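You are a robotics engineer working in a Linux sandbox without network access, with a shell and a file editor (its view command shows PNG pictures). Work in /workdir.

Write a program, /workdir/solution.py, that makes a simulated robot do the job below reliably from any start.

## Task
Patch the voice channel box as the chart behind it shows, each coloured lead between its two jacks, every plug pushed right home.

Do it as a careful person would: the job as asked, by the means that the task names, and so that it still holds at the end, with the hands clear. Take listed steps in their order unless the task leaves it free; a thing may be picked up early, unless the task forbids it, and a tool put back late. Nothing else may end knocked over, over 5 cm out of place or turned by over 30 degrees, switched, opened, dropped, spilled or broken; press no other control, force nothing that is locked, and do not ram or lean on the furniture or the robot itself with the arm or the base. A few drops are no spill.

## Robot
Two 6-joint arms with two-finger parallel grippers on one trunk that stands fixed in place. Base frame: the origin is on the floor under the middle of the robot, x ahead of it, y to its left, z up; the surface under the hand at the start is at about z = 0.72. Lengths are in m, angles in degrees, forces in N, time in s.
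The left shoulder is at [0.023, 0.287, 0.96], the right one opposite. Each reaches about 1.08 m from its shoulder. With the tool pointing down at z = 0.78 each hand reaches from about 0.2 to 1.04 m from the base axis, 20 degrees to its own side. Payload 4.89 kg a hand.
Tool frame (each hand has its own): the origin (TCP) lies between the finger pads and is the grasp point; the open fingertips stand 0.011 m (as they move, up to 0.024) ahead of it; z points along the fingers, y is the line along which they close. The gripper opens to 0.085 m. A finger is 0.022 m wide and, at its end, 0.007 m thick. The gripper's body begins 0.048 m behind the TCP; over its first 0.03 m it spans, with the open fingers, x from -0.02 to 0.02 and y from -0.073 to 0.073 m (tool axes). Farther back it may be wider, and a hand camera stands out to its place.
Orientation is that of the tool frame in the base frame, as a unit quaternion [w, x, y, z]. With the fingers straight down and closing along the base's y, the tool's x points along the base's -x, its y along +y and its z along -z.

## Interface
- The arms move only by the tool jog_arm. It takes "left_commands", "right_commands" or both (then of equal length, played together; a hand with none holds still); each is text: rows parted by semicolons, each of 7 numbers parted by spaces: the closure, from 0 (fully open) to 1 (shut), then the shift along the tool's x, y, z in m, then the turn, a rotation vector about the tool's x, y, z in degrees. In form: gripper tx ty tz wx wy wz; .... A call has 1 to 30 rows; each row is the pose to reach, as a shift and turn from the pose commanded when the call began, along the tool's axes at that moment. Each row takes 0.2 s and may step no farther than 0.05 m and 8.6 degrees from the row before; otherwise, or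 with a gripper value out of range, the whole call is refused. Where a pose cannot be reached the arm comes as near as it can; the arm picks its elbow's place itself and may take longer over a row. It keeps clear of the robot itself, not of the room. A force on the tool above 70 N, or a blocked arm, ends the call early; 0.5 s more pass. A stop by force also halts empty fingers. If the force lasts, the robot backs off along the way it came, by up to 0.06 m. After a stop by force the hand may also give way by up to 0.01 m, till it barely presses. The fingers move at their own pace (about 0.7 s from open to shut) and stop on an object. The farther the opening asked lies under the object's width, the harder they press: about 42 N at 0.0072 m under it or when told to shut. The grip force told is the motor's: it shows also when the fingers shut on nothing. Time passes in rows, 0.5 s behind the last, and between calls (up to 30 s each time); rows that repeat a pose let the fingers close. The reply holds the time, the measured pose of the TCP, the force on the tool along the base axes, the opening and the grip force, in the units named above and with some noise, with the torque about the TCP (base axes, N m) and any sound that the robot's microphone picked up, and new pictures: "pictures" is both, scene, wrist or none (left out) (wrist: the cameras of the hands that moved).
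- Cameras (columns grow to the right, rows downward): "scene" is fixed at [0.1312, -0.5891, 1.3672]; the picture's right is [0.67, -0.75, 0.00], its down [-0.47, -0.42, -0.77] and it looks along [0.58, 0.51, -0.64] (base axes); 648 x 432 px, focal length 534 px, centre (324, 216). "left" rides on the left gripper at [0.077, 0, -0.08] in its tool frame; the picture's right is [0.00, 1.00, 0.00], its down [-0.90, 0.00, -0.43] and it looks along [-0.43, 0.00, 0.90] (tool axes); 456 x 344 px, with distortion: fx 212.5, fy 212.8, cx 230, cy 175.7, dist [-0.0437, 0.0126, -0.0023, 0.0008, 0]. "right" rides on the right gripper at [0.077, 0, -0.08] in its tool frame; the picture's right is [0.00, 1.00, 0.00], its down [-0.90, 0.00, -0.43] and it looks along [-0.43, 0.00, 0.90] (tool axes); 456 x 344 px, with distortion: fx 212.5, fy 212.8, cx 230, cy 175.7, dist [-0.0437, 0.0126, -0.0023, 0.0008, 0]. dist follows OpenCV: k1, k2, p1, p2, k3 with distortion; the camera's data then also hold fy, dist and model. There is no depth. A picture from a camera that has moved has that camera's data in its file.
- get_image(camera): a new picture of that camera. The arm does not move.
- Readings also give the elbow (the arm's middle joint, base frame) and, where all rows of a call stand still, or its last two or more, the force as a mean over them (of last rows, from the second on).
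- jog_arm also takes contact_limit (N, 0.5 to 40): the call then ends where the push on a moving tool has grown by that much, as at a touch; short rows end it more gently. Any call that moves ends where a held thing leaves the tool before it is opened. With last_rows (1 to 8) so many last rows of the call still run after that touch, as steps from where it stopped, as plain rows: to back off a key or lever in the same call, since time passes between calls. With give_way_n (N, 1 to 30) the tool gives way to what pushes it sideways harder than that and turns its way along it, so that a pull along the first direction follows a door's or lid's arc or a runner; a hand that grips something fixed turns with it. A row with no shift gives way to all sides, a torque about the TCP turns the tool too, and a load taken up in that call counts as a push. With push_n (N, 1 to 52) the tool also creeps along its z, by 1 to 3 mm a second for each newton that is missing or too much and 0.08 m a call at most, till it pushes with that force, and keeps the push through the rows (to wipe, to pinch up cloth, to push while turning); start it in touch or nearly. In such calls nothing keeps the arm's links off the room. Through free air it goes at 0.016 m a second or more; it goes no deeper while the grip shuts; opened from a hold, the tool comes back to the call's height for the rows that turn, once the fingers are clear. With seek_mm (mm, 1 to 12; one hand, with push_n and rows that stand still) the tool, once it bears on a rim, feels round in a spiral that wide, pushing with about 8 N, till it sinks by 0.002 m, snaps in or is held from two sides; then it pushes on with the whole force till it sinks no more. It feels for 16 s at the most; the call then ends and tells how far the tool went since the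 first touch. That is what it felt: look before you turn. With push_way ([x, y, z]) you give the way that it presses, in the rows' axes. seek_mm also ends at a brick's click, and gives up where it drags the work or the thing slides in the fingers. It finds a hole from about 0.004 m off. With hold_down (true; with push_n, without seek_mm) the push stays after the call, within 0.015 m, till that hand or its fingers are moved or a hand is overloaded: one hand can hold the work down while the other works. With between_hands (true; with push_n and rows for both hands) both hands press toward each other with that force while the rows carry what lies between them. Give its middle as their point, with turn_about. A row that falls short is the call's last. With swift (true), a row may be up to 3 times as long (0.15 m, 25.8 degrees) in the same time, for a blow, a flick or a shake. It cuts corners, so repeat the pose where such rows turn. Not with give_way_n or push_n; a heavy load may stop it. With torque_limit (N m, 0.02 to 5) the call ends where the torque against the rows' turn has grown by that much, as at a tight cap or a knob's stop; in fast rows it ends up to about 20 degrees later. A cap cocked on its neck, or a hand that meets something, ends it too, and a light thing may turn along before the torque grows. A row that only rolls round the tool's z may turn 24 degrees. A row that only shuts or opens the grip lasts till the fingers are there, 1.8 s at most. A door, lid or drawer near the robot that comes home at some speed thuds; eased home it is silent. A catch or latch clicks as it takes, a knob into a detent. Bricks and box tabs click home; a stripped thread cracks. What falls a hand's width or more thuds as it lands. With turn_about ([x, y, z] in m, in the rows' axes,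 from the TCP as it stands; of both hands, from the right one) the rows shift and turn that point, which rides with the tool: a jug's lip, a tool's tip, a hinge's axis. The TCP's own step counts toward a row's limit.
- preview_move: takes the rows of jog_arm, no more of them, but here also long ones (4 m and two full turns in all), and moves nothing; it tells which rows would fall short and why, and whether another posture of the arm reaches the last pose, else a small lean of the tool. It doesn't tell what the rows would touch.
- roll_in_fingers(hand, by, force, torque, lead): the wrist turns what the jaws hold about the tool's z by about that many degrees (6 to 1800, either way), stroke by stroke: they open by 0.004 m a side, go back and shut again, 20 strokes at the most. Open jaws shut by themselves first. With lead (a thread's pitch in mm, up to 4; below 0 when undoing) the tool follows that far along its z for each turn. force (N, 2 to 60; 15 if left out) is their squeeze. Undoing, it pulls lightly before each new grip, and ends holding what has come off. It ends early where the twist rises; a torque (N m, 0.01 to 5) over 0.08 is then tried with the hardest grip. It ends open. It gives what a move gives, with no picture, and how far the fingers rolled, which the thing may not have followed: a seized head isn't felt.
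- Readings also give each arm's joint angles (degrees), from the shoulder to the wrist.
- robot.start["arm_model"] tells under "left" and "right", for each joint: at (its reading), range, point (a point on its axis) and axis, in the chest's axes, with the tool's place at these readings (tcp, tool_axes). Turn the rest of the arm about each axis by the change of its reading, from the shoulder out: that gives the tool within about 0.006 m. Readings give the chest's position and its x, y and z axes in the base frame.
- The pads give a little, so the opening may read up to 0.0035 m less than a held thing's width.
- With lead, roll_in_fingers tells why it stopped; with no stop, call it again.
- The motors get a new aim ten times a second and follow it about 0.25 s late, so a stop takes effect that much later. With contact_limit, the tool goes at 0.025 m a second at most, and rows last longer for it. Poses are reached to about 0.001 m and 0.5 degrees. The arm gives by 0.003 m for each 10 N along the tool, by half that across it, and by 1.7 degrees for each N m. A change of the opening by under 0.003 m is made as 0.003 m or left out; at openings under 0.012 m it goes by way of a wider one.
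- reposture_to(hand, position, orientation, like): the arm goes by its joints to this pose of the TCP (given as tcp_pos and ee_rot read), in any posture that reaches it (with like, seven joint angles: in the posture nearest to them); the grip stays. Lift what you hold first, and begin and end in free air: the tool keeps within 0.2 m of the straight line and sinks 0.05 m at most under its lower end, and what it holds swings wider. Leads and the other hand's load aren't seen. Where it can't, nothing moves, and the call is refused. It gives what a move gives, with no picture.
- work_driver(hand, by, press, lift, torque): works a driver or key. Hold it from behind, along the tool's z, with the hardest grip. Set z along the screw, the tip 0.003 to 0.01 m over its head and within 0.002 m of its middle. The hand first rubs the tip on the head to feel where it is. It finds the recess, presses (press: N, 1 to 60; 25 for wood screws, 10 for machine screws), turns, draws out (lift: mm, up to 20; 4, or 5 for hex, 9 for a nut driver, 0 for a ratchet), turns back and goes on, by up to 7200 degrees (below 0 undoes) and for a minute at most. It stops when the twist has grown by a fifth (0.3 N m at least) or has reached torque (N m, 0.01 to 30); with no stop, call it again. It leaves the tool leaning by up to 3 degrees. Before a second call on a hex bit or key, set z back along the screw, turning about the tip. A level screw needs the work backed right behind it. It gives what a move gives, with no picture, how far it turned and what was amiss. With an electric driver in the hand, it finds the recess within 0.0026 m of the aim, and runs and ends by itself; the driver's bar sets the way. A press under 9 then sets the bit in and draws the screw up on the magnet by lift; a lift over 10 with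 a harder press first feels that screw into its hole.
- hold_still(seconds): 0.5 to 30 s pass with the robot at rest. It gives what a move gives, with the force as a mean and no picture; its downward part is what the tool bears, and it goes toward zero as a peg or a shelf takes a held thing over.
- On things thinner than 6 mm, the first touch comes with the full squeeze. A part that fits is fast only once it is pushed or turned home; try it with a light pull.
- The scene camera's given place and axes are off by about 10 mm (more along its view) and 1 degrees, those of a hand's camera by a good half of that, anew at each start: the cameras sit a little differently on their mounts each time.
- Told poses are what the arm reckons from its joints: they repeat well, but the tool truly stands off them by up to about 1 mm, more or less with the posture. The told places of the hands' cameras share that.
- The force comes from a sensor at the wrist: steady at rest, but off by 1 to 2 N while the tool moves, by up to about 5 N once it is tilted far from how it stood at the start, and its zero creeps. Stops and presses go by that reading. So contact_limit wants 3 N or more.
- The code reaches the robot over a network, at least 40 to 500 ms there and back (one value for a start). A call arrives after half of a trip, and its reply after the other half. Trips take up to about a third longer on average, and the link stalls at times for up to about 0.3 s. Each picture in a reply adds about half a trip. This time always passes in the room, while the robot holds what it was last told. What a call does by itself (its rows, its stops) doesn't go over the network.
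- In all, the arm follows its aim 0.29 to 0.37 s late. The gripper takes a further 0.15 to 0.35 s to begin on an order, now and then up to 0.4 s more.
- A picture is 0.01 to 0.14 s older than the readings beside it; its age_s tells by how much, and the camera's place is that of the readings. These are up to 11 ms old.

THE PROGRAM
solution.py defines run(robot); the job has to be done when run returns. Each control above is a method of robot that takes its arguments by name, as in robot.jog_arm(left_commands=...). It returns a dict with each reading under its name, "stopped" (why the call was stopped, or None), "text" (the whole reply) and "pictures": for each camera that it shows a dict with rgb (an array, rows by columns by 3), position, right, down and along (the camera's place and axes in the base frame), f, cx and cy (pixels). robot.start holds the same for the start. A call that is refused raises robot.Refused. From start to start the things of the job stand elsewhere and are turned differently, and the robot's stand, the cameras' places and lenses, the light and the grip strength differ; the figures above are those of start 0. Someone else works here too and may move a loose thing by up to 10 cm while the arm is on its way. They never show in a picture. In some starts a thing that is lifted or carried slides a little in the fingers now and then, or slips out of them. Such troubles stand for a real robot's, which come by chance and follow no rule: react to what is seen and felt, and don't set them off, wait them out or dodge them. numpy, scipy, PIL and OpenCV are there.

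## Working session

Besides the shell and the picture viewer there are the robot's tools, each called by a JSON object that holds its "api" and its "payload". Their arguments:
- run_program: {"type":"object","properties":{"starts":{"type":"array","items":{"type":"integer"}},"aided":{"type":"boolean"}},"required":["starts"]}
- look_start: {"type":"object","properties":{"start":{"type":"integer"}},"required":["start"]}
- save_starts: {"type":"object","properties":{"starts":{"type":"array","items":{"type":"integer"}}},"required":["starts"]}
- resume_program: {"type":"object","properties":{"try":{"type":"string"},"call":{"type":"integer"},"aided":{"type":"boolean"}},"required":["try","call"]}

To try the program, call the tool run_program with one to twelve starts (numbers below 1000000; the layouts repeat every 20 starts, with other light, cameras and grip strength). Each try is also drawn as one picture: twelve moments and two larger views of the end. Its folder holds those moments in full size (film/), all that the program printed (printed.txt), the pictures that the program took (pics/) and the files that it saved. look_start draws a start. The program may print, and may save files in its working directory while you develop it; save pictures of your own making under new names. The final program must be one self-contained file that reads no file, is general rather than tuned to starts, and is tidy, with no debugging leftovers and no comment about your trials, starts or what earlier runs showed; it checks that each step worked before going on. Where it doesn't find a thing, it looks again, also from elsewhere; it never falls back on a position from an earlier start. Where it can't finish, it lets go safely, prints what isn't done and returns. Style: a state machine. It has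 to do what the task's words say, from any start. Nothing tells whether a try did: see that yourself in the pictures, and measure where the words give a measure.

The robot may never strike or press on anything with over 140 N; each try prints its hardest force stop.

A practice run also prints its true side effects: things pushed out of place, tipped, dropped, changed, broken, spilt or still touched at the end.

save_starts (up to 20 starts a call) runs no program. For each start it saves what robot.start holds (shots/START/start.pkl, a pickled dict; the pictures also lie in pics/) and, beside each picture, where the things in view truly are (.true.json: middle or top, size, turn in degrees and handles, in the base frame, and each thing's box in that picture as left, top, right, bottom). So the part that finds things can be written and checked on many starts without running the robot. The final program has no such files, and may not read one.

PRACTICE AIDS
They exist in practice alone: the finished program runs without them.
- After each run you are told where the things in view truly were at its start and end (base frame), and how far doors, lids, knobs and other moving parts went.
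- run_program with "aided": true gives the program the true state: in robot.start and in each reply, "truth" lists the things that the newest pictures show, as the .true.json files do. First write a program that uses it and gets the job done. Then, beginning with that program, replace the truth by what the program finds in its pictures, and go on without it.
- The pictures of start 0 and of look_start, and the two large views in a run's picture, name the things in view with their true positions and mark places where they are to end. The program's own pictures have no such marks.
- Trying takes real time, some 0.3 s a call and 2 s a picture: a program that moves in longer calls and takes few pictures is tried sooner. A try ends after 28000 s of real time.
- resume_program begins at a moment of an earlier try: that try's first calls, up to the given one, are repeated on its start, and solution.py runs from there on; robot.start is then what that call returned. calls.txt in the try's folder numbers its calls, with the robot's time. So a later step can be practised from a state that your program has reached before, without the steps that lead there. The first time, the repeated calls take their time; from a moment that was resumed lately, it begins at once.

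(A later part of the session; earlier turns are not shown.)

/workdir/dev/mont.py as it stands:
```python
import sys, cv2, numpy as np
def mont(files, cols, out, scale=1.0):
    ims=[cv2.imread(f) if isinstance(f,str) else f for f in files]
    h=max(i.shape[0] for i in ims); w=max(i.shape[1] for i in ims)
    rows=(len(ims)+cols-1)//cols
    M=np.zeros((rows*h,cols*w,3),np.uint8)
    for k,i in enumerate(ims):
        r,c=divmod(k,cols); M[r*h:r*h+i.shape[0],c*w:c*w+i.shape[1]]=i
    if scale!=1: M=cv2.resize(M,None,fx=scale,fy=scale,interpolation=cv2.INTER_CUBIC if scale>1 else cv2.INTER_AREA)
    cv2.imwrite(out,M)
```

View /workdir/dev/z.png

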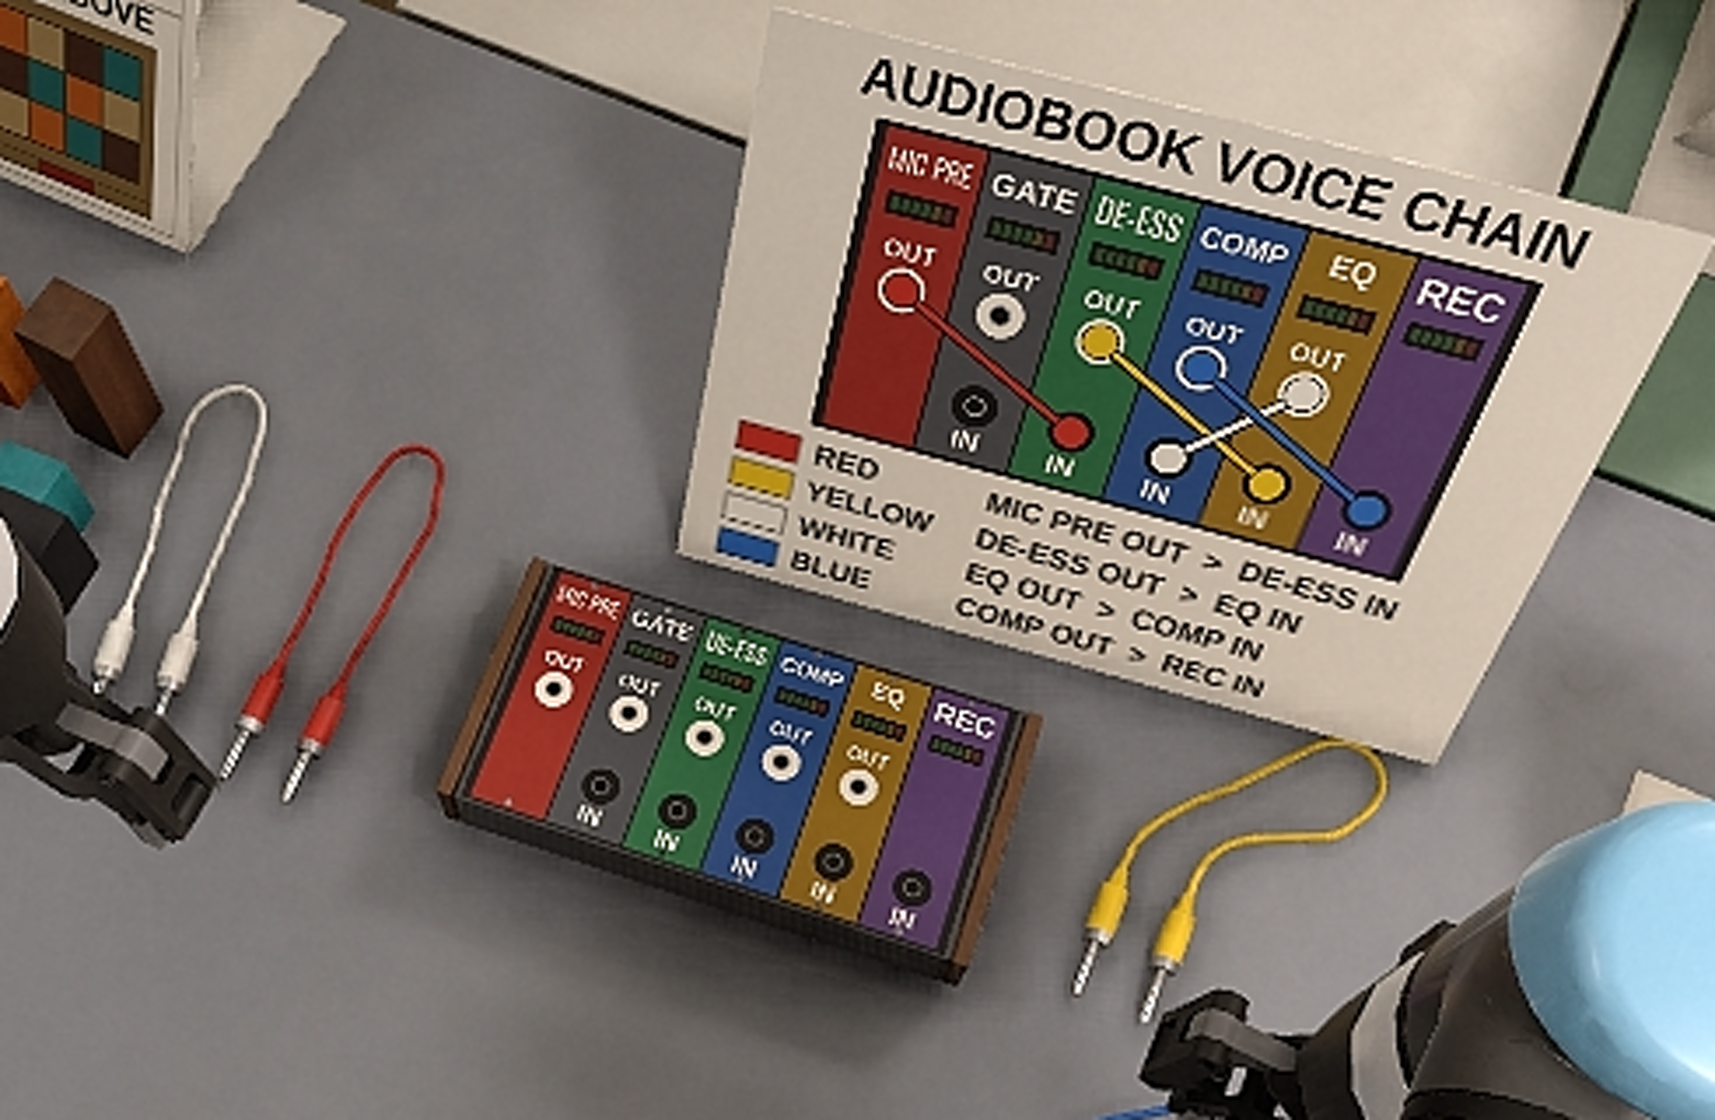

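View /workdir/dev/m3.png

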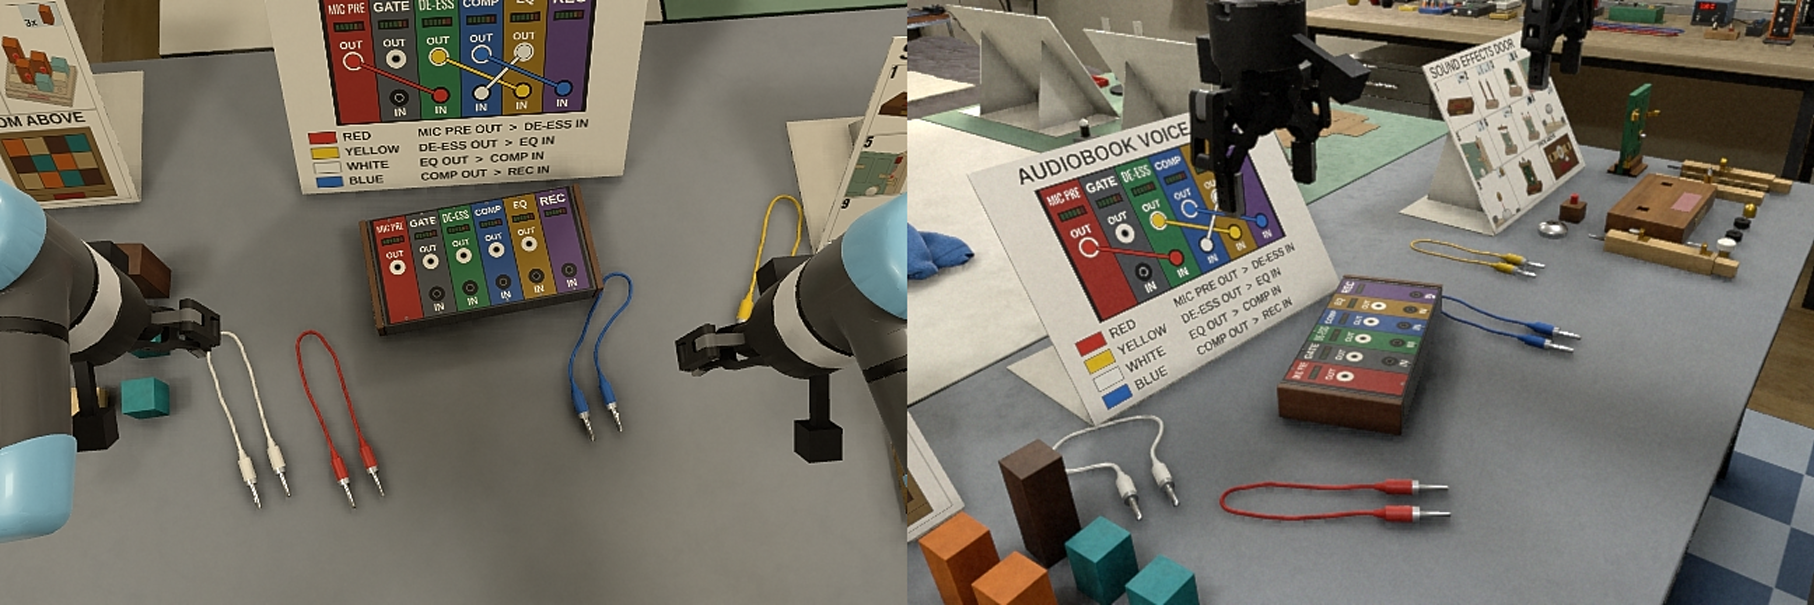

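```bash
cd /workdir; python3 -c "
import json
for i in (3,6,11,19):
  for c in ('scene','left','right'):
    for t in json.load(open(f'shots/{i}/pics/000_{c}.true.json'))['things']:
        if 'box' in t['name'] or 'chart' in t['name']: print(i,c,t)
"
cat > dev/base.py <<'E'
import pickle, time
import numpy as np
from scipy.spatial.transform import Rotation as Rot

def quat_R(q):
    return Rot.from_quat([q[1], q[2], q[3], q[0]]).as_matrix()
def R_quat(R):
    x, y, z, w = Rot.from_matrix(R).as_quat()
    return [float(w), float(x), float(y), float(z)]
def Rz(a): return Rot.from_euler('z', a, degrees=True).as_matrix()
def Ry(a): return Rot.from_euler('y', a, degrees=True).as_matrix()
def Rx(a): return Rot.from_euler('x', a, degrees=True).as_matrix()
DOWN = np.diag([-1.0, 1.0, -1.0])
def tool_R(yaw, pitch):
    # pitch>0: tool z leans forward (along heading)
    return Rz(yaw) @ Ry(-pitch) @ DOWN

class Bot:
    def __init__(s, robot):
        s.r = robot; s.last = robot.start; s.log = []
        s.cmd = {h: s.pose(h) for h in ('left', 'right')}
        s.grip = {h: (0.0 if s.last[h+'_opening']>0.08 else 1.0) for h in ('left','right')}
        s.n = 0
    def pose(s, h):
        return np.array(s.last[h + '_tcp_pos'], float), quat_R(s.last[h + '_ee_rot'])
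    def note(s, tag, rep):
        if 'left_tcp_pos' in rep or 'right_tcp_pos' in rep:
            s.last = {**s.last, **rep}
        s.log.append((tag, rep)); s.n += 1
        return rep
    def move(s, h, p, R=None, grip=None, step=0.04, turn=8.0, hold=0, **kw):
        p = np.array(p, float)
        if grip is not None: s.grip[h] = grip
        p0, R0 = s.cmd[h]
        if R is None: R = R0
        rv = Rot.from_matrix(R0.T @ R).as_rotvec()
        n = int(max(1, np.ceil(np.linalg.norm(p - p0) / step), np.ceil(np.degrees(np.linalg.norm(rv)) / turn)))
        poses = [(p0 + (p - p0) * k / n, R0 @ Rot.from_rotvec(rv * k / n).as_matrix()) for k in range(1, n + 1)]
        poses += [poses[-1]] * hold
        while poses:
            part, poses = poses[:30], poses[30:]
            p0, R0 = s.cmd[h]
            rows = ';'.join(' '.join('%.5f' % v for v in [s.grip[h], *(R0.T @ (q - p0)), *Rot.from_matrix(R0.T @ Q).as_rotvec(degrees=True)]) for q, Q in part)
            k = dict(kw)
            if poses: k.pop('pictures', None)
            rep = s.note('move', s.r.jog_arm(**{h + '_commands': rows}, **k))
            s.cmd[h] = part[-1]
            pm, Rm = s.pose(h)
            e = np.linalg.norm(pm - part[-1][0]); a = np.degrees(Rot.from_matrix(Rm.T @ part[-1][1]).magnitude())
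            print('[%d] %s t=%.1f' % (s.n, h, rep['clock']), np.round(pm, 4), 'err %.1fmm %.2fdeg' % (e * 1e3, a), 'F', rep[h + '_force'], 'open', rep[h + '_opening'], rep[h+'_gripper_force'], 'q', rep[h+'_joint angles'], rep['stopped'])
            if rep['stopped'] or kw.get('push_n') or e > 0.004 or a > 2:
                print(rep['text'])
                s.cmd[h] = (pm, Rm)
                break
        return rep
    def pic(s, cam):
        return s.note('pic', s.r.get_image(camera=cam))
    def save(s):
        pickle.dump((s.r.start, s.log), open('log.pkl', 'wb'))
E
cat > dev/e1.py <<'E'
def run(robot):
    b = Bot(robot)
    t0=time.time()
    try:
        box=np.array([0.674,-0.048,0.767])
        def look(h, target, dist, yaw, tilt):
            # camera axis tilt from vertical (forward +)
            R = tool_R(yaw, tilt-25.5)
            along = R@np.array([-0.43,0,0.903])
            cam = np.array(target)-along*dist
            p = cam - R@np.array([0.077,0,-0.08])
            return b.move(h,p,R,pictures='wrist')
        b.move('left',[0.45,0.35,1.05])
        r=look('right',box,0.30,0,10); print(r['text']); print(r.keys()); print(r.get('truth'))
        look('right',box,0.22,0,10)
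        look('right',box,0.17,0,10)
        look('right',box,0.17,30,25)
        look('right',box,0.17,-30,25)
        look('right',box+[0,0.06,0],0.18,0,45)
        look('right',box+[0,-0.06,0],0.16,0,0)
        look('right',[0.53,-0.22,0.727],0.2,0,0)
        look('right',[0.53,-0.22,0.727],0.145,40,0)
        look('right',[0.53,-0.22,0.727],0.145,40,25)
        r=b.pic('scene'); print(r['text']); print(r.keys())
        for g in (0.25,0.5,0.6,0.7,0.75,0.8,0.85,0.9,1.0):
            b.move('right',b.cmd['right'][0],grip=g,hold=2)
        b.move('right',b.cmd['right'][0]+[0,0,0.05],grip=0.7,hold=2,pictures='both')
        print(robot.preview_move(right_commands='0 0 0 -0.1 0 0 0; 0 -1 0 0 0 0 0'))
    finally:
        b.save()
        print('wall',time.time()-t0)
E
cat dev/base.py dev/e1.py > solution.py
```

```text
3 scene {'name': 'voice channel box', 'centre': [0.674, -0.048, 0.743], 'size': [0.28, 0.14, 0.047], 'yaw': -85.0, 'tilt': 0, 'foot_top_z': [0.72, 0.767], 'box': [246, 173, 379, 271]}
3 left {'name': 'voice channel box', 'centre': [0.674, -0.048, 0.743], 'size': [0.28, 0.14, 0.047], 'yaw': -85.0, 'tilt': 0, 'foot_top_z': [0.72, 0.767], 'box': [36, 152, 186, 225]}
3 right {'name': 'voice channel box', 'centre': [0.674, -0.048, 0.743], 'size': [0.28, 0.14, 0.047], 'yaw': -85.0, 'tilt': 0, 'foot_top_z': [0.72, 0.767], 'box': [256, 139, 409, 220]}
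6 scene {'name': 'voice channel box', 'centre': [0.686, -0.097, 0.743], 'size': [0.28, 0.14, 0.047], 'yaw': -99.0, 'tilt': 0, 'foot_top_z': [0.72, 0.767], 'box': [307, 194, 457, 325]}
6 left {'name': 'voice channel box', 'centre': [0.686, -0.097, 0.743], 'size': [0.28, 0.14, 0.047], 'yaw': -99.0, 'tilt': 0, 'foot_top_z': [0.72, 0.767], 'box': [52, 145, 193, 225]}
6 right {'name': 'voice channel box', 'centre': [0.686, -0.097, 0.743], 'size': [0.28, 0.14, 0.047], 'yaw': -99.0, 'tilt': 0, 'foot_top_z': [0.72, 0.767], 'box': [271, 126, 440, 220]}
11 scene {'name': 'voice channel box', 'centre': [0.718, 0.09, 0.743], 'size': [0.28, 0.14, 0.047], 'yaw': -81.0, 'tilt': 0, 'foot_top_z': [0.72, 0.767], 'box': [259, 150, 383, 248]}
11 left {'name': 'voice channel box', 'centre': [0.718, 0.09, 0.743], 'size': [0.28, 0.14, 0.047], 'yaw': -81.0, 'tilt': 0, 'foot_top_z': [0.72, 0.767], 'box': [-3, 153, 187, 253]}
11 right {'name': 'voice channel box', 'centre': [0.718, 0.09, 0.743], 'size': [0.28, 0.14, 0.047], 'yaw': -81.0, 'tilt': 0, 'foot_top_z': [0.72, 0.767], 'box': [273, 131, 465, 239]}
19 scene {'name': 'voice channel box', 'centre': [0.668, 0.013, 0.743], 'size': [0.28, 0.14, 0.047], 'yaw': -70.0, 'tilt': 0, 'foot_top_z': [0.72, 0.767], 'box': [264, 196, 383, 311]}
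19 left {'name': 'voice channel box', 'centre': [0.668, 0.013, 0.743], 'size': [0.28, 0.14, 0.047], 'yaw': -70.0, 'tilt': 0, 'foot_top_z': [0.72, 0.767], 'box': [15, 75, 204, 210]}
19 right {'name': 'voice channel box', 'centre': [0.668, 0.013, 0.743], 'size': [0.28, 0.14, 0.047], 'yaw': -70.0, 'tilt': 0, 'foot_top_z': [0.72, 0.767], 'box': [243, 128, 398, 237]}
```

{"api": "run_program", "payload": {"starts": [3], "aided": true}}

```text
start 3: the program ran to its end; ended at 41 s after 23 calls; force stops 0; side effects: none; picture: runs/002_start3/film.png
truly, at the start (base frame, m): red jumper lead middle [0.689, 0.175, 0.723]; red jumper plug middle [0.573, 0.16, 0.727], turned -91.0 degrees; red jumper plug middle [0.574, 0.196, 0.727], turned -91.0 degrees; yellow jumper lead middle [0.766, -0.402, 0.723]; yellow jumper plug middle [0.668, -0.339, 0.727], turned -113.0 degrees; yellow jumper plug middle [0.654, -0.372, 0.727], turned -113.0 degrees; white jumper lead middle [0.779, 0.306, 0.723]; white jumper plug middle [0.665, 0.281, 0.727], turned -87.0 degrees; white jumper plug middle [0.663, 0.317, 0.727], turned -87.0 degrees; blue jumper lead middle [0.633, -0.199, 0.723]; blue jumper plug middle [0.52, -0.206, 0.727], turned -50.0 degrees; blue jumper plug middle [0.543, -0.233, 0.727], turned -50.0 degrees; low diffuser block middle [0.585, 0.375, 0.747], turned -87.0 degrees; voice channel box middle [0.674, -0.048, 0.743], turned -85.0 degrees; low diffuser block middle [0.66, 0.375, 0.747], turned -88.0 degrees; tall diffuser block middle [0.735, 0.375, 0.772], turned -94.0 degrees
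truly, at the end (base frame, m): red jumper lead middle [0.689, 0.175, 0.723]; red jumper plug middle [0.573, 0.16, 0.727], turned -91.0 degrees; red jumper plug middle [0.574, 0.196, 0.727], turned -91.0 degrees; yellow jumper lead middle [0.766, -0.402, 0.723]; yellow jumper plug middle [0.668, -0.339, 0.727], turned -113.0 degrees; yellow jumper plug middle [0.654, -0.372, 0.727], turned -113.0 degrees; white jumper lead middle [0.779, 0.306, 0.723]; white jumper plug middle [0.665, 0.281, 0.727], turned -87.0 degrees; white jumper plug middle [0.663, 0.317, 0.727], turned -87.0 degrees; blue jumper lead middle [0.633, -0.199, 0.723]; blue jumper plug middle [0.52, -0.206, 0.727], turned -50.0 degrees; blue jumper plug middle [0.543, -0.233, 0.727], turned -50.0 degrees; voice channel box middle [0.674, -0.048, 0.743], turned -85.0 degrees; low diffuser block middle [0.585, 0.375, 0.747], turned -87.0 degrees; hinge post middle [0.451, -0.527, 0.741], turned -90.0 degrees; bell dome middle [0.63, -0.535, 0.729], turned -90.0 degrees
s': [[0.756, 0.184, 0.722], [0.61, 0.195, 0.727], [0.609, 0.159, 0.727], [0.756, 0.163, 0.722]], 'top_z': 0.727}, {'name': 'red jumper plug', 'centre': [0.573, 0.16, 0.727], 'size': [0.013, 0.013, 0.071], 'yaw': -91.0, 'tilt': 90, 'foot_top_z': [0.72, 0.733]}, {'name': 'red jumper plug', 'centre': [0.574, 0.196, 0.727], 'size': [0.013, 0.013, 0.071], 'yaw': -91.0, 'tilt': 90, 'foot_top_z': [0.72, 0.733]}, {'name': 'yellow jumper lead', 'centre': [0.766, -0.402, 0.723], 'corners': [[0.832, -0.414, 0.722], [0.701, -0.354, 0.727], [0.686, -0.387, 0.727], [0.823, -0.437, 0.722]], 'top_z': 0.727}, {'name': 'yellow jumper plug', 'centre': [0.668, -0.339, 0.727], 'size': [0.013, 0.013, 0.071], 'yaw': -113.0, 'tilt': 90, 'foot_top_z': [0.72, 0.733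]}, {'name': 'yellow jumper plug', 'centre': [0.654, -0.372, 0.727], 'size': [0.013, 0.013, 0.071], 'yaw': -113.0, 'tilt': 90, 'foot_top_z': [0.72, 0.733]}, {'name': 'white jumper lead', 'centre': [0.779, 0.306, 0.723], 'corners': [[0.844, 0.295, 0.722], [0.841, 0.322, 0.722], [0.699, 0.319, 0.727], [0.701, 0.283, 0.727]], 'top_z': 0.727}, {'name': 'white jumper plug', 'centre': [0.665, 0.281, 0.727], 'size': [0.013, 0.013, 0.071], 'yaw': -87.0, 'tilt': 90, 'foot_top_z': [0.72, 0.733]}, {'name': 'white jumper plug', 'centre': [0.663, 0.317, 0.727], 'size': [0.013, 0.013, 0.071], 'yaw': -87.0, 'tilt': 90, 'foot_top_z': [0.72, 0.733]}, {'name': 'blue jumper lead', 'centre': [0.633, -0.199, 0.723], 'corners': [[0.699, -0.199, 0.722], [0.551, -0.18, 0.727], [0.548, -0.183, 0.727], [0.699, -0.223, 0.722]], 'top_z': 0.727}, {'name': 'blue jumper plug', 'centre': [0.52, -0.206, 0.727], 'size': [0.013, 0.013, 0.071], 'yaw': -50.0, 'tilt': 90, 'foot_top_z': [0.72, 0.733]}, {'name': 'blue jumper plug', 'centre': [0.543, -0.233, 0.727], 'size': [0.013, 0.013, 0.071], 'yaw': -50.0, 'tilt': 90, 'foot_top_z': [0.72, 0.733]}, {'name': 'voice channel box', 'centre': [0.674, -0.048, 0.743], 'size': [0.28, 0.14, 0.047], 'yaw': -85.0, 'tilt': 0, 'foot_top_z': [0.72, 0.767]}, {'name': 'low diffuser block', 'centre': [0.585, 0.375, 0.747], 'size': [0.038, 0.038, 0.055], 'yaw': -87.0, 'tilt': 0, 'foot_top_z': [0.72, 0.775]}, {'name': 'hinge post', 'centre': [0.451, -0.527, 0.741], 'size': [0.028, 0.042, 0.227], 'yaw': -90.0, 'tilt': 90, 'foot_top_z': [0.72, 0.761]}, {'name': 'bell dome', 'centre': [0.63, -0.535, 0.729], 'size': [0.05, 0.05, 0.018], 'yaw': -90.0, 'tilt': 0, 'foot_top_z': [0.72, 0.738]}], 'pictures': {}}
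wall 14.422784090042114
```

```bash
cd /workdir; ls runs/002_start3 runs/002_start3/pics runs/002_start3/film; cut -c1-420 runs/002_start3/printed.txt | head -120; cat runs/002_start3/calls.txt | cut -c1-150 | head -30
```

```text
runs/002_start3:
calls.txt
film
film.png
log.pkl
pics
printed.txt
solution.py

runs/002_start3/film:
00_0s.png
01_6s.png
02_12s.png
03_12s.png
04_18s.png
05_22s.png
06_28s.png
07_33s.png
08_39s.png
09_39s.png
10_40s.png
11_41s.png

runs/002_start3/pics:
000_left.json
000_left.png
000_right.json
000_right.png
000_scene.json
000_scene.png
002_right.json
002_right.png
003_right.json
003_right.png
005_right.json
005_right.png
006_right.json
006_right.png
007_right.json
007_right.png
009_right.json
009_right.png
010_right.json
010_right.png
011_right.json
011_right.png
013_right.json
013_right.png
014_right.json
014_right.png
015_scene.json
015_scene.png
028_right.json
028_right.png
028_scene.json
028_scene.png
[1] left t=1.6 [0.4499 0.3505 1.0499] err 0.5mm 0.26deg F [-0.4, 0.2, 0.6] open 0.0853 0.0 q [-9.9, -15.3, 0.0, 116.8, 101.6, 89.7, -10.0] None
[2] right t=3.9 [ 0.6744 -0.0475  0.9646] err 0.8mm 0.24deg F [0.1, 0.4, -0.4] open 0.0853 0.0 q [18.8, 40.8, 0.0, 57.8, 84.0, 85.2, 18.2] None
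clock: 3.9
left_tcp_pos: [0.4502, 0.3504, 1.0499]
left_ee_rot: [0.001, 0.001, 1.0, -0.001]
left_force: [0.0, 0.3, -0.1]
left_torque: [-0.02, 0.0, 0.03]
left_opening: 0.0853
left_gripper_force: 0.1
left_joint angles: [-9.7, -15.2, 0.0, 116.7, 101.5, 89.9, -9.8]
left_elbow: [-0.0491, 0.394, 1.3701]
right_tcp_pos: [0.6744, -0.0475, 0.9646]
right_ee_rot: [-0.133, 0.0, 0.991, -0.001]
right_force: [0.1, 0.4, -0.4]
right_torque: [-0.05, 0.03, 0.03]
right_opening: 0.0853
right_gripper_force: 0.0
right_joint angles: [18.8, 40.8, 0.0, 57.8, 84.0, 85.2, 18.2]
right_elbow: [0.321, -0.3239, 1.2818]
right joints allow a turn about the tool's z of: [150.0, -190.0]
chest position: [0.0001, 0.0001, 0.9601]
chest axes: [[1.0, 0.0001, -0.0001], [-0.0001, 1.0, -0.0001], [0.0001, 0.0001, 1.0]]
dict_keys(['stopped', 'text', 'clock', 'left_tcp_pos', 'left_ee_rot', 'left_force', 'left_torque', 'left_opening', 'left_gripper_force', 'left_joint angles', 'left_elbow', 'right_tcp_pos', 'right_ee_rot', 'right_force', 'right_torque', 'right_opening', 'right_gripper_force', 'right_joint angles', 'right_elbow', "right joints allow a turn about the tool's z of", 'chest position', 'chest axes', 'truth', 'pictures'])
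[{'name': 'red jumper lead', 'centre': [0.689, 0.175, 0.723], 'corners': [[0.756, 0.184, 0.722], [0.61, 0.195, 0.727], [0.609, 0.159, 0.727], [0.756, 0.163, 0.722]], 'top_z': 0.727}, {'name': 'red jumper plug', 'centre': [0.573, 0.16, 0.727], 'size': [0.013, 0.013, 0.071], 'yaw': -91.0, 'tilt': 90, 'foot_top_z': [0.72, 0.733]}, {'name': 'red jumper plug', 'centre': [0.574, 0.196, 0.727], 'size': [0.013, 0.013, 0.071]
[3] right t=5.5 [ 0.6891 -0.0482  0.8861] err 0.4mm 0.15deg F [0.5, 0.2, -0.1] open 0.0853 0.0 q [18.4, 45.6, 0.0, 61.1, 92.0, 85.2, 17.7] None
[4] right t=6.9 [ 0.6979 -0.0477  0.8369] err 0.6mm 0.15deg F [0.4, 0.6, 0.4] open 0.0853 0.1 q [18.2, 49.2, 0.0, 62.1, 96.6, 85.3, 17.5] None
[5] right t=9.0 [ 0.6786 -0.0459  0.8403] err 0.7mm 0.34deg F [0.7, 0.1, 0.0] open 0.0853 0.0 q [20.6, 40.5, 0.0, 80.1, 120.0, 90.4, -9.4] None
[6] right t=11.6 [ 0.6787 -0.0498  0.8405] err 0.9mm 0.21deg F [-0.3, 0.3, 0.1] open 0.0853 0.0 q [20.1, 40.1, 0.0, 80.9, 120.6, 89.8, 50.3] None
[7] right t=13.6 [0.6459 0.0121 0.8454] err 0.8mm 0.26deg F [0.0, -0.8, 0.4] open 0.0853 0.0 q [28.9, 37.2, 0.0, 93.2, 147.7, 99.4, 27.3] None
[8] right t=15.8 [ 0.7089 -0.1077  0.8213] err 0.5mm 0.23deg F [0.9, 0.7, -0.3] open 0.0853 0.1 q [13.0, 53.8, 0.0, 55.4, 84.3, 84.3, 11.8] None
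[9] right t=17.8 [ 0.5653 -0.2194  0.8218] err 0.6mm 0.24deg F [0.5, 0.2, 0.2] open 0.0853 0.2 q [6.1, 31.9, 0.0, 95.4, 102.2, 87.2, 5.5] None
[10] right t=19.8 [ 0.5576 -0.1966  0.7666] err 1.1mm 0.26deg F [0.7, -1.1, -0.8] open 0.0853 0.1 q [14.7, 37.5, 0.0, 96.5, 110.6, 100.5, -23.2] None
[11] right t=21.6 [ 0.5421 -0.2104  0.778 ] err 0.6mm 0.25deg F [-0.3, 0.4, -0.1] open 0.0853 0.0 q [8.8, 25.9, 0.0, 119.3, 144.9, 90.2, -31.1] None
taken
dict_keys(['stopped', 'text', 'taken', 'truth', 'pictures'])
[13] right t=24.0 [ 0.5419 -0.2103  0.7778] err 0.3mm 0.18deg F [-0.2, 0.2, -0.1] open 0.0641 0.0 q [8.9, 25.9, 0.0, 119.3, 144.9, 90.3, -31.1] None
[14] right t=26.1 [ 0.5419 -0.2103  0.7778] err 0.3mm 0.18deg F [-0.4, 0.2, -0.2] open 0.0421 0.1 q [8.9, 25.9, 0.0, 119.3, 144.9, 90.3, -31.1] None
[15] right t=28.0 [ 0.5419 -0.2103  0.7778] err 0.3mm 0.18deg F [-0.5, 0.3, -0.3] open 0.0338 0.0 q [8.9, 25.9, 0.0, 119.3, 144.9, 90.3, -31.1] None
[16] right t=29.8 [ 0.5419 -0.2103  0.7778] err 0.3mm 0.18deg F [-0.4, 0.2, -0.1] open 0.0252 0.1 q [8.9, 25.9, 0.0, 119.3, 144.9, 90.3, -31.1] None
[17] right t=31.3 [ 0.5419 -0.2103  0.7778] err 0.3mm 0.18deg F [0.2, 0.3, -0.3] open 0.0212 0.1 q [8.9, 25.9, 0.0, 119.3, 144.9, 90.3, -31.1] None
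[18] right t=33.2 [ 0.5419 -0.2103  0.7778] err 0.3mm 0.18deg F [-0.4, 0.2, -0.4] open 0.0173 0.1 q [8.9, 25.9, 0.0, 119.3, 144.9, 90.3, -31.1] None
[19] right t=35.1 [ 0.5419 -0.2103  0.7778] err 0.3mm 0.18deg F [-0.1, 0.5, 0.0] open 0.0133 0.1 q [8.9, 25.9, 0.0, 119.3, 144.9, 90.3, -31.1] None
[20] right t=36.8 [ 0.5419 -0.2103  0.7778] err 0.3mm 0.18deg F [-0.2, 0.3, -0.3] open 0.0083 0.1 q [8.9, 25.9, 0.0, 119.3, 144.9, 90.3, -31.1] None
[21] right t=38.6 [ 0.5419 -0.2103  0.7778] err 0.3mm 0.18deg F [-0.3, 0.3, -0.2] open 0.0 29.7 q [8.9, 25.9, 0.0, 119.3, 144.9, 90.3, -31.1] None
[22] right t=40.3 [ 0.5415 -0.2105  0.828 ] err 0.3mm 0.18deg F [-0.1, 0.0, -0.4] open 0.0259 0.0 q [8.9, 19.9, 0.0, 117.6, 137.3, 90.3, -31.1] None
{'stopped': None, 'text': 'right hand would fall short: row 2 (row 2: joint 3 at its end (1 is at the shoulder); short by 0.611 m and 0.0 degrees; no clear posture reaches the last pose from here)', 'right hand would fall short': 'row 2 (row 2: joint 3 at its end (1 is at the shoulder); short by 0.611 m and 0.0 degrees; no clear posture reaches the last pose from here)', 'truth': [{'name': 'red jumper lead', 'centre'
wall 14.422784090042114
1 1.6 s jog_arm
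2 3.9 s jog_arm
3 5.5 s jog_arm
4 6.9 s jog_arm
5 9.0 s jog_arm
6 11.6 s jog_arm
7 13.6 s jog_arm
8 15.8 s jog_arm
9 17.8 s jog_arm
10 19.8 s jog_arm
11 21.6 s jog_arm
12 22.0 s get_image
13 24.0 s jog_arm
14 26.1 s jog_arm
15 28.0 s jog_arm
16 29.8 s jog_arm
17 31.3 s jog_arm
18 33.2 s jog_arm
19 35.1 s jog_arm
20 36.8 s jog_arm
21 38.6 s jog_arm
22 40.3 s jog_arm
23 40.8 s preview_move
```

View /workdir/runs/002_start3/film.png

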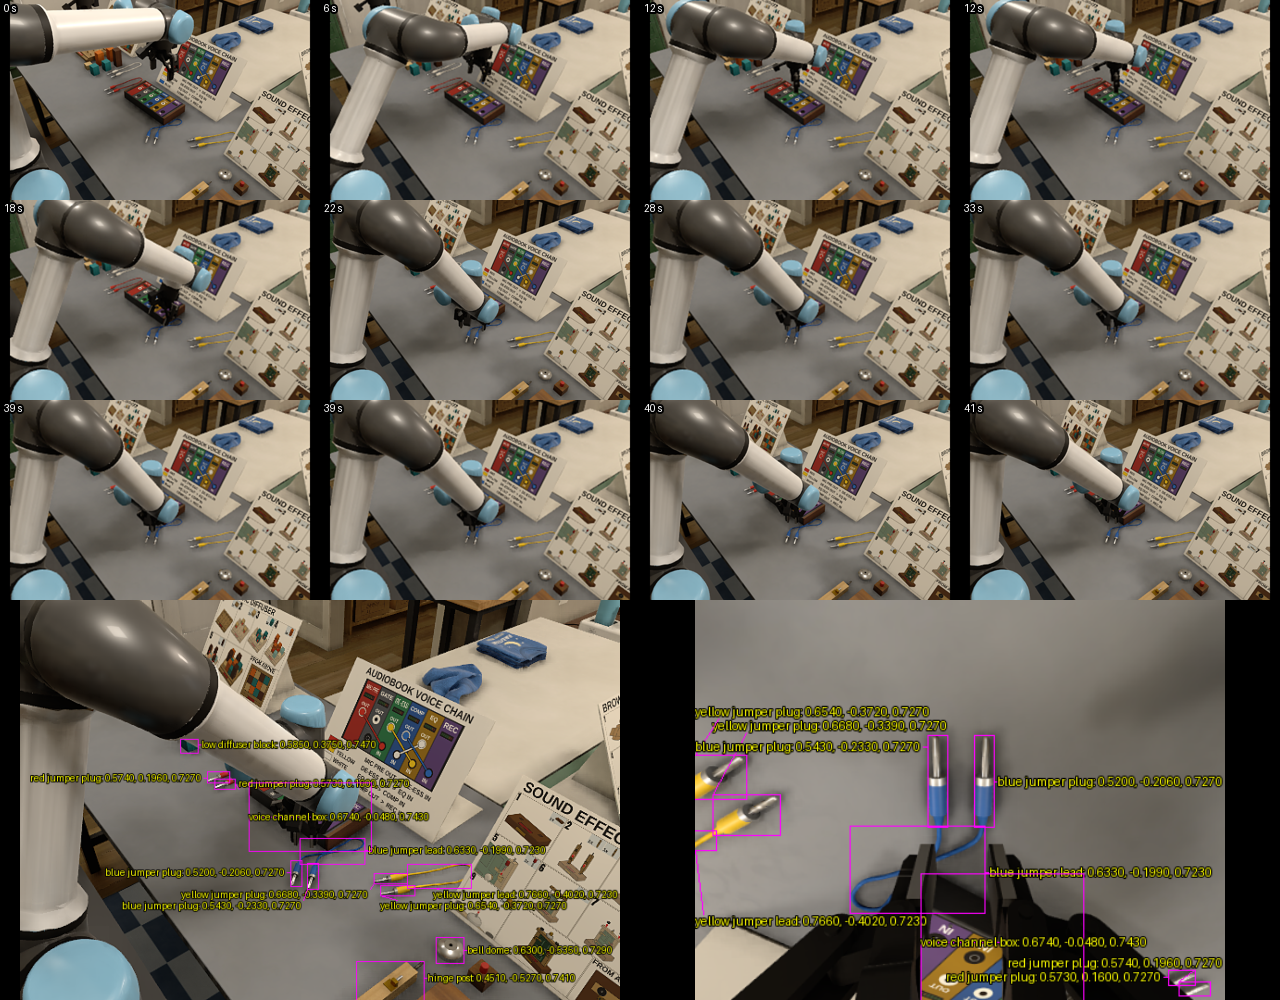

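```bash
cd /workdir/dev; python3 -c "
from mont import *
d='../runs/002_start3/pics/'
mont([d+f'{i:03d}_right.png' for i in (2,3,5,6,9,10)],3,'z.png',1.4)
mont([d+f'{i:03d}_right.png' for i in (13,14)],2,'z2.png',2.0)
"
```

```text
(no output)
```

View /workdir/dev/z.png

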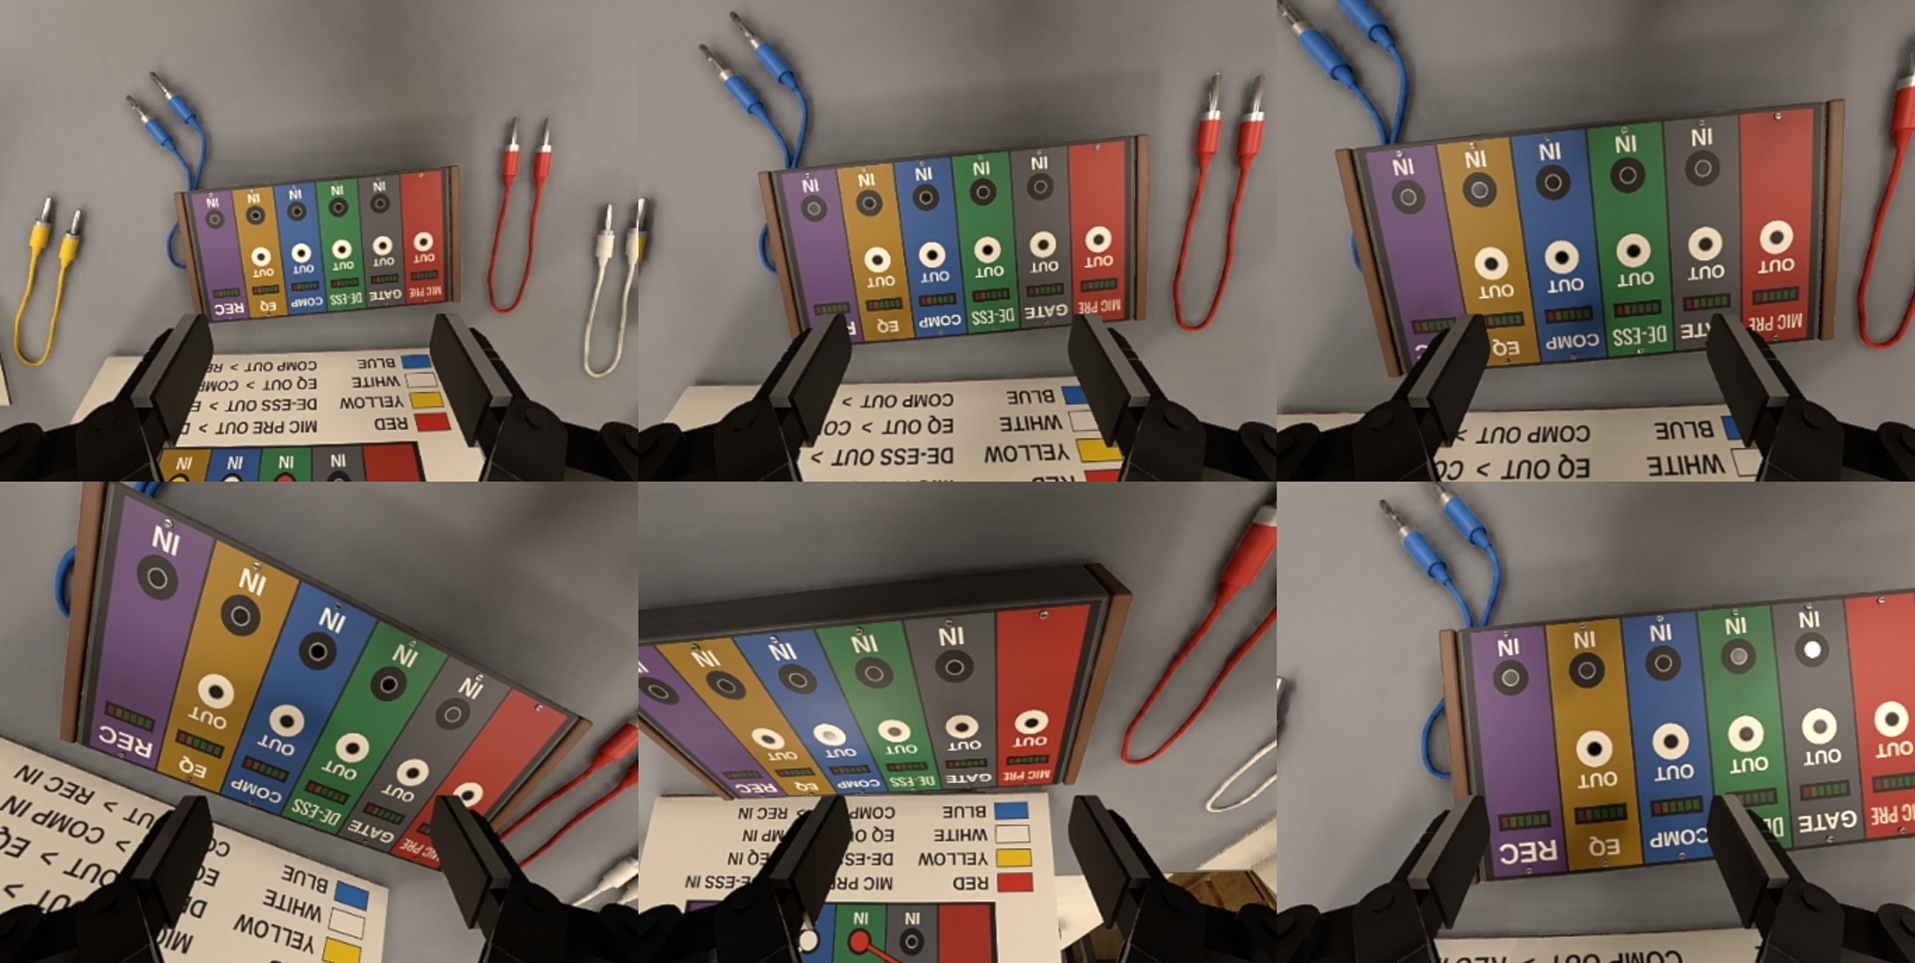

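View /workdir/dev/z2.png

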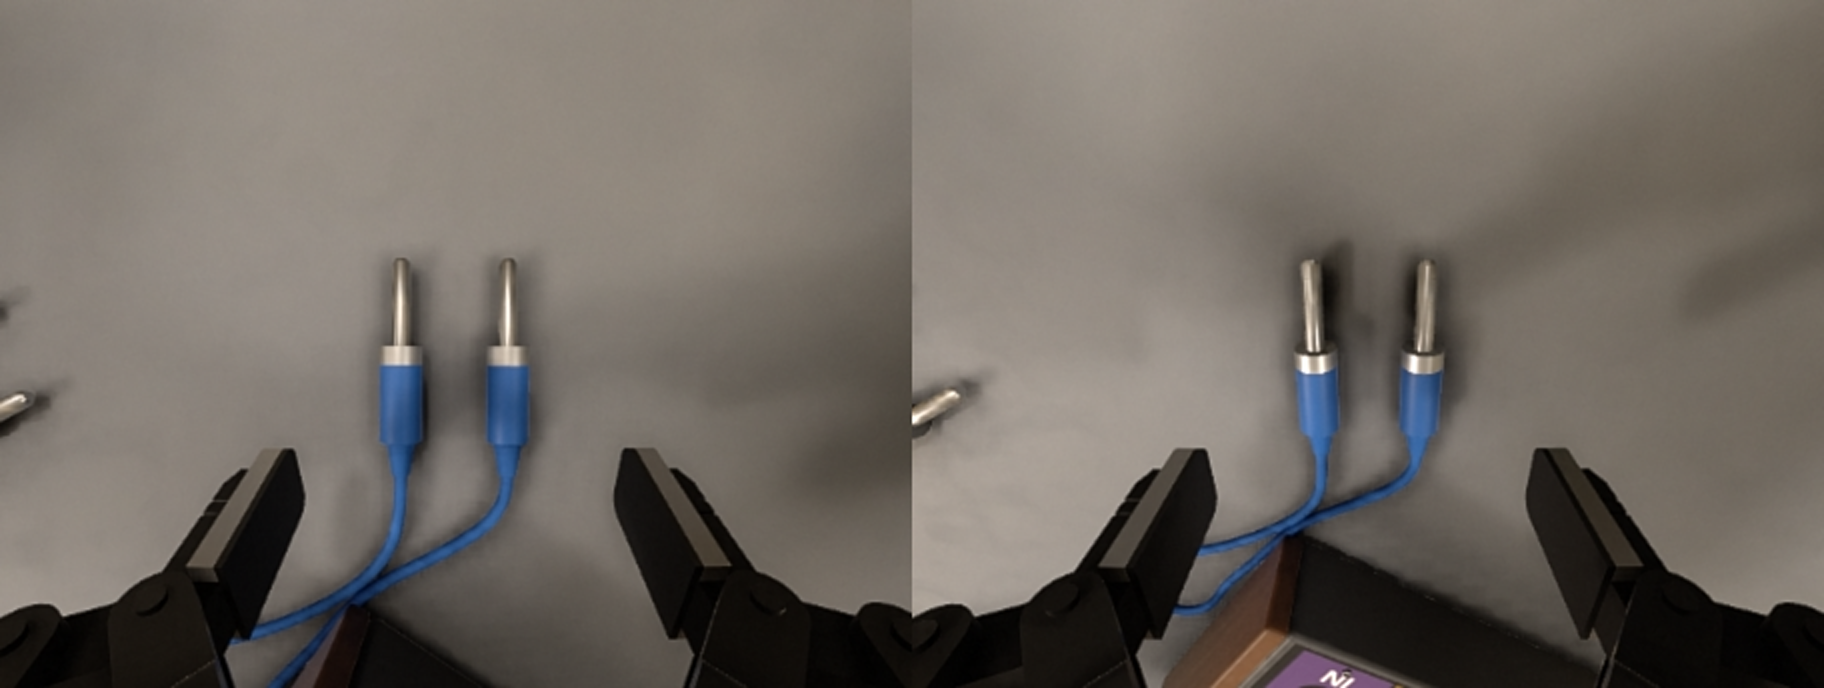

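```bash
cd /workdir/dev; cat > geo.py <<'E'
import pickle, numpy as np, cv2
from base import *
from scipy.optimize import least_squares
def load(run):
    import glob
    return pickle.load(open(glob.glob(f'/workdir/runs/{run:03d}_*/log.pkl')[0],'rb'))
class Cam:
    def __init__(s,pic,d=None):
        s.rgb=pic['rgb']; s.p=np.array(pic['position'],float)
        R=np.stack([pic['right'],pic['down'],pic['along']],1).astype(float)
        u,_,vt=np.linalg.svd(R); s.R=u@vt
        s.f=np.array([pic['f'],pic.get('fy',pic['f'])]); s.c=np.array([pic['cx'],pic['cy']]); s.k=np.array(pic.get('dist',[0,0,0,0,0]),float)
        if d is not None:
            s.p=s.p+s.R@d[:3]; s.R=s.R@Rot.from_rotvec(d[3:6]).as_matrix()
            if len(d)>6: s.f=s.f*(1+d[6])
            if len(d)>7: s.c=s.c+d[7:9]
    def proj(s,P):
        q=(np.asarray(P)-s.p)@s.R; x=q[...,0]/q[...,2]; y=q[...,1]/q[...,2]
        r=x*x+y*y; k1,k2,p1,p2,k3=s.k; g=1+r*(k1+r*(k2+r*k3))
        return np.stack([x*g+2*p1*x*y+p2*(r+2*x*x), y*g+p1*(r+2*y*y)+2*p2*x*y],-1)*s.f+s.c
    def ray(s,uv):
        K=np.array([[s.f[0],0,s.c[0]],[0,s.f[1],s.c[1]],[0,0,1]])
        n=cv2.undistortPoints(np.asarray(uv,float).reshape(-1,1,2),K,s.k).reshape(-1,2)
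        return np.c_[n,np.ones(len(n))]@s.R.T
    def hit(s,uv,z):
        r=s.ray(uv); return s.p+r*((z-s.p[2])/r[:,2])[:,None]
    def rect(s,o,ex,ey,w,h,res):
        u,v=np.meshgrid((np.arange(w)-(w-1)/2)*res,(np.arange(h)-(h-1)/2)*res)
        P=np.asarray(o)+u[...,None]*np.asarray(ex)+v[...,None]*np.asarray(ey)
        m=s.proj(P).astype(np.float32)
        return cv2.remap(s.rgb,m[...,0],m[...,1],cv2.INTER_CUBIC)
E
cat > a1.py <<'E'
from geo import *
start,log=load(2)
pics=[r['pictures']['right'] for t,r in log if 'right' in r.get('pictures',{})]
a=np.radians(5); ex=np.array([np.sin(a),-np.cos(a),0]); ey=np.array([-np.cos(a),-np.sin(a),0])
o=np.array([0.674,-0.048,0.765])
# ring centres in rectified views
obs=[]
for k,p in enumerate(pics[:7]):
    c=Cam(p); im=c.rect(o,ex,ey,1280,720,0.00025); g=cv2.cvtColor(im,cv2.COLOR_RGB2GRAY).astype(np.float32)
    yy,xx=np.mgrid[-50:51,-50:51]*0.25; r=np.hypot(xx,yy)
    K=((r>7)&(r<9.5))/((r>7)&(r<9.5)).sum()-((r>10)&(r<12.5))/((r>10)&(r<12.5)).sum()
    S=cv2.filter2D(g,-1,K.astype(np.float32))
    for row,cols,v0,sg in ((0,range(5),0.003,1),(1,range(1,6),0.04,-1)):
        for j in cols:
            u=int(640+((j-2.5)*0.042)/0.00025); v=int(360+v0/0.00025*(1 if row else -1))
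            W=sg*S[v-55:v+55,u-55:u+55]; y,x=np.unravel_index(W.argmax(),W.shape)
            P=o+ex*(u-55+x-639.5)*0.00025+ey*(v-55+y-359.5)*0.00025
            if W.max()>12: obs.append((k,row*6+j,c.proj(P)))
            if k==2: print(row,j,(u-55+x-639.5)*.25,(v-55+y-359.5)*.25,W.max())
def res(x,full=False):
    out=[]
    for k,j,uv in obs:
        c=Cam(pics[k],x[:9]); row,col=divmod(j,6)
        a=x[12]; ex=np.array([np.sin(a),-np.cos(a),0]); ey=np.array([-np.cos(a),-np.sin(a),0])
        out.append(c.proj(x[9:12]+ex*(col-2.5)*x[13]+ey*row*x[14])-uv)
    return np.concatenate(out)
for free in ([0,1,2,3,4,5],[0,1,2,3,4,5,6],[0,1,2,3,4,5,6,7,8]):
    x0=np.r_[np.zeros(9),o,a,0.042,0.045]; idx=free+list(range(9,15))
    def f(y):
        x=x0.copy(); x[idx]=y; return res(x)
    s=least_squares(f,x0[idx],loss='soft_l1',f_scale=0.3,x_scale='jac'); x=x0.copy(); x[idx]=s.x
    print(np.round(x,4),np.median(abs(s.fun)),np.abs(s.fun).max())
    if len(free)==6: X=x
im=Cam(pics[2],X[:6]).rect([0.674,-0.048,X[11]],ex,ey,1280,720,0.00025)
cv2.imwrite('z.png',im[...,::-1])
a=np.radians(40); ex=np.array([np.sin(a),-np.cos(a),0]); ey=np.array([-np.cos(a),-np.sin(a),0])
im=Cam(pics[8],X[:6]).rect([0.543,-0.233,0.7265],ey,-ex,1000,300,0.0001)
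for i in range(0,1000,50): cv2.line(im,(i,0),(i,20 if i%100 else 40),(255,255,0),1)
cv2.imwrite('z2.png',im[...,::-1])
E
python3 a1.py
```

```text
0 0 -103.625 -5.125 127.72609
0 1 -61.875 -5.375 129.20749
0 2 -20.125 -5.625 119.907684
0 3 21.625 -5.875 132.38828
0 4 63.375 -6.125 103.68852
1 1 -61.625 37.375 32.20918
1 2 -19.875 37.125 44.496883
1 3 21.875 36.875 37.13251
1 4 63.625 36.625 62.586258
1 5 105.375 36.375 33.700073
[ 1.000e-03 -2.300e-03  1.700e-03  1.900e-03  4.000e-04  3.000e-04
  0.000e+00  0.000e+00  0.000e+00  6.770e-01 -4.730e-02  7.659e-01
  9.310e-02  4.110e-02  4.210e-02] 0.07426272249983867 1.1821803416410432
[ 1.000e-03 -2.400e-03  2.000e-03  1.800e-03  4.000e-04  2.000e-04
 -2.000e-03  0.000e+00  0.000e+00  6.770e-01 -4.730e-02  7.659e-01
  9.320e-02  4.110e-02  4.210e-02] 0.07849235245573993 1.1824309794302792
[ 1.000e-03 -2.300e-03  1.900e-03  1.100e-03  1.200e-03 -3.000e-04
 -1.700e-03  2.457e-01  1.897e-01  6.770e-01 -4.730e-02  7.660e-01
  9.370e-02  4.110e-02  4.210e-02] 0.07092034628675492 1.2908294765211679
```

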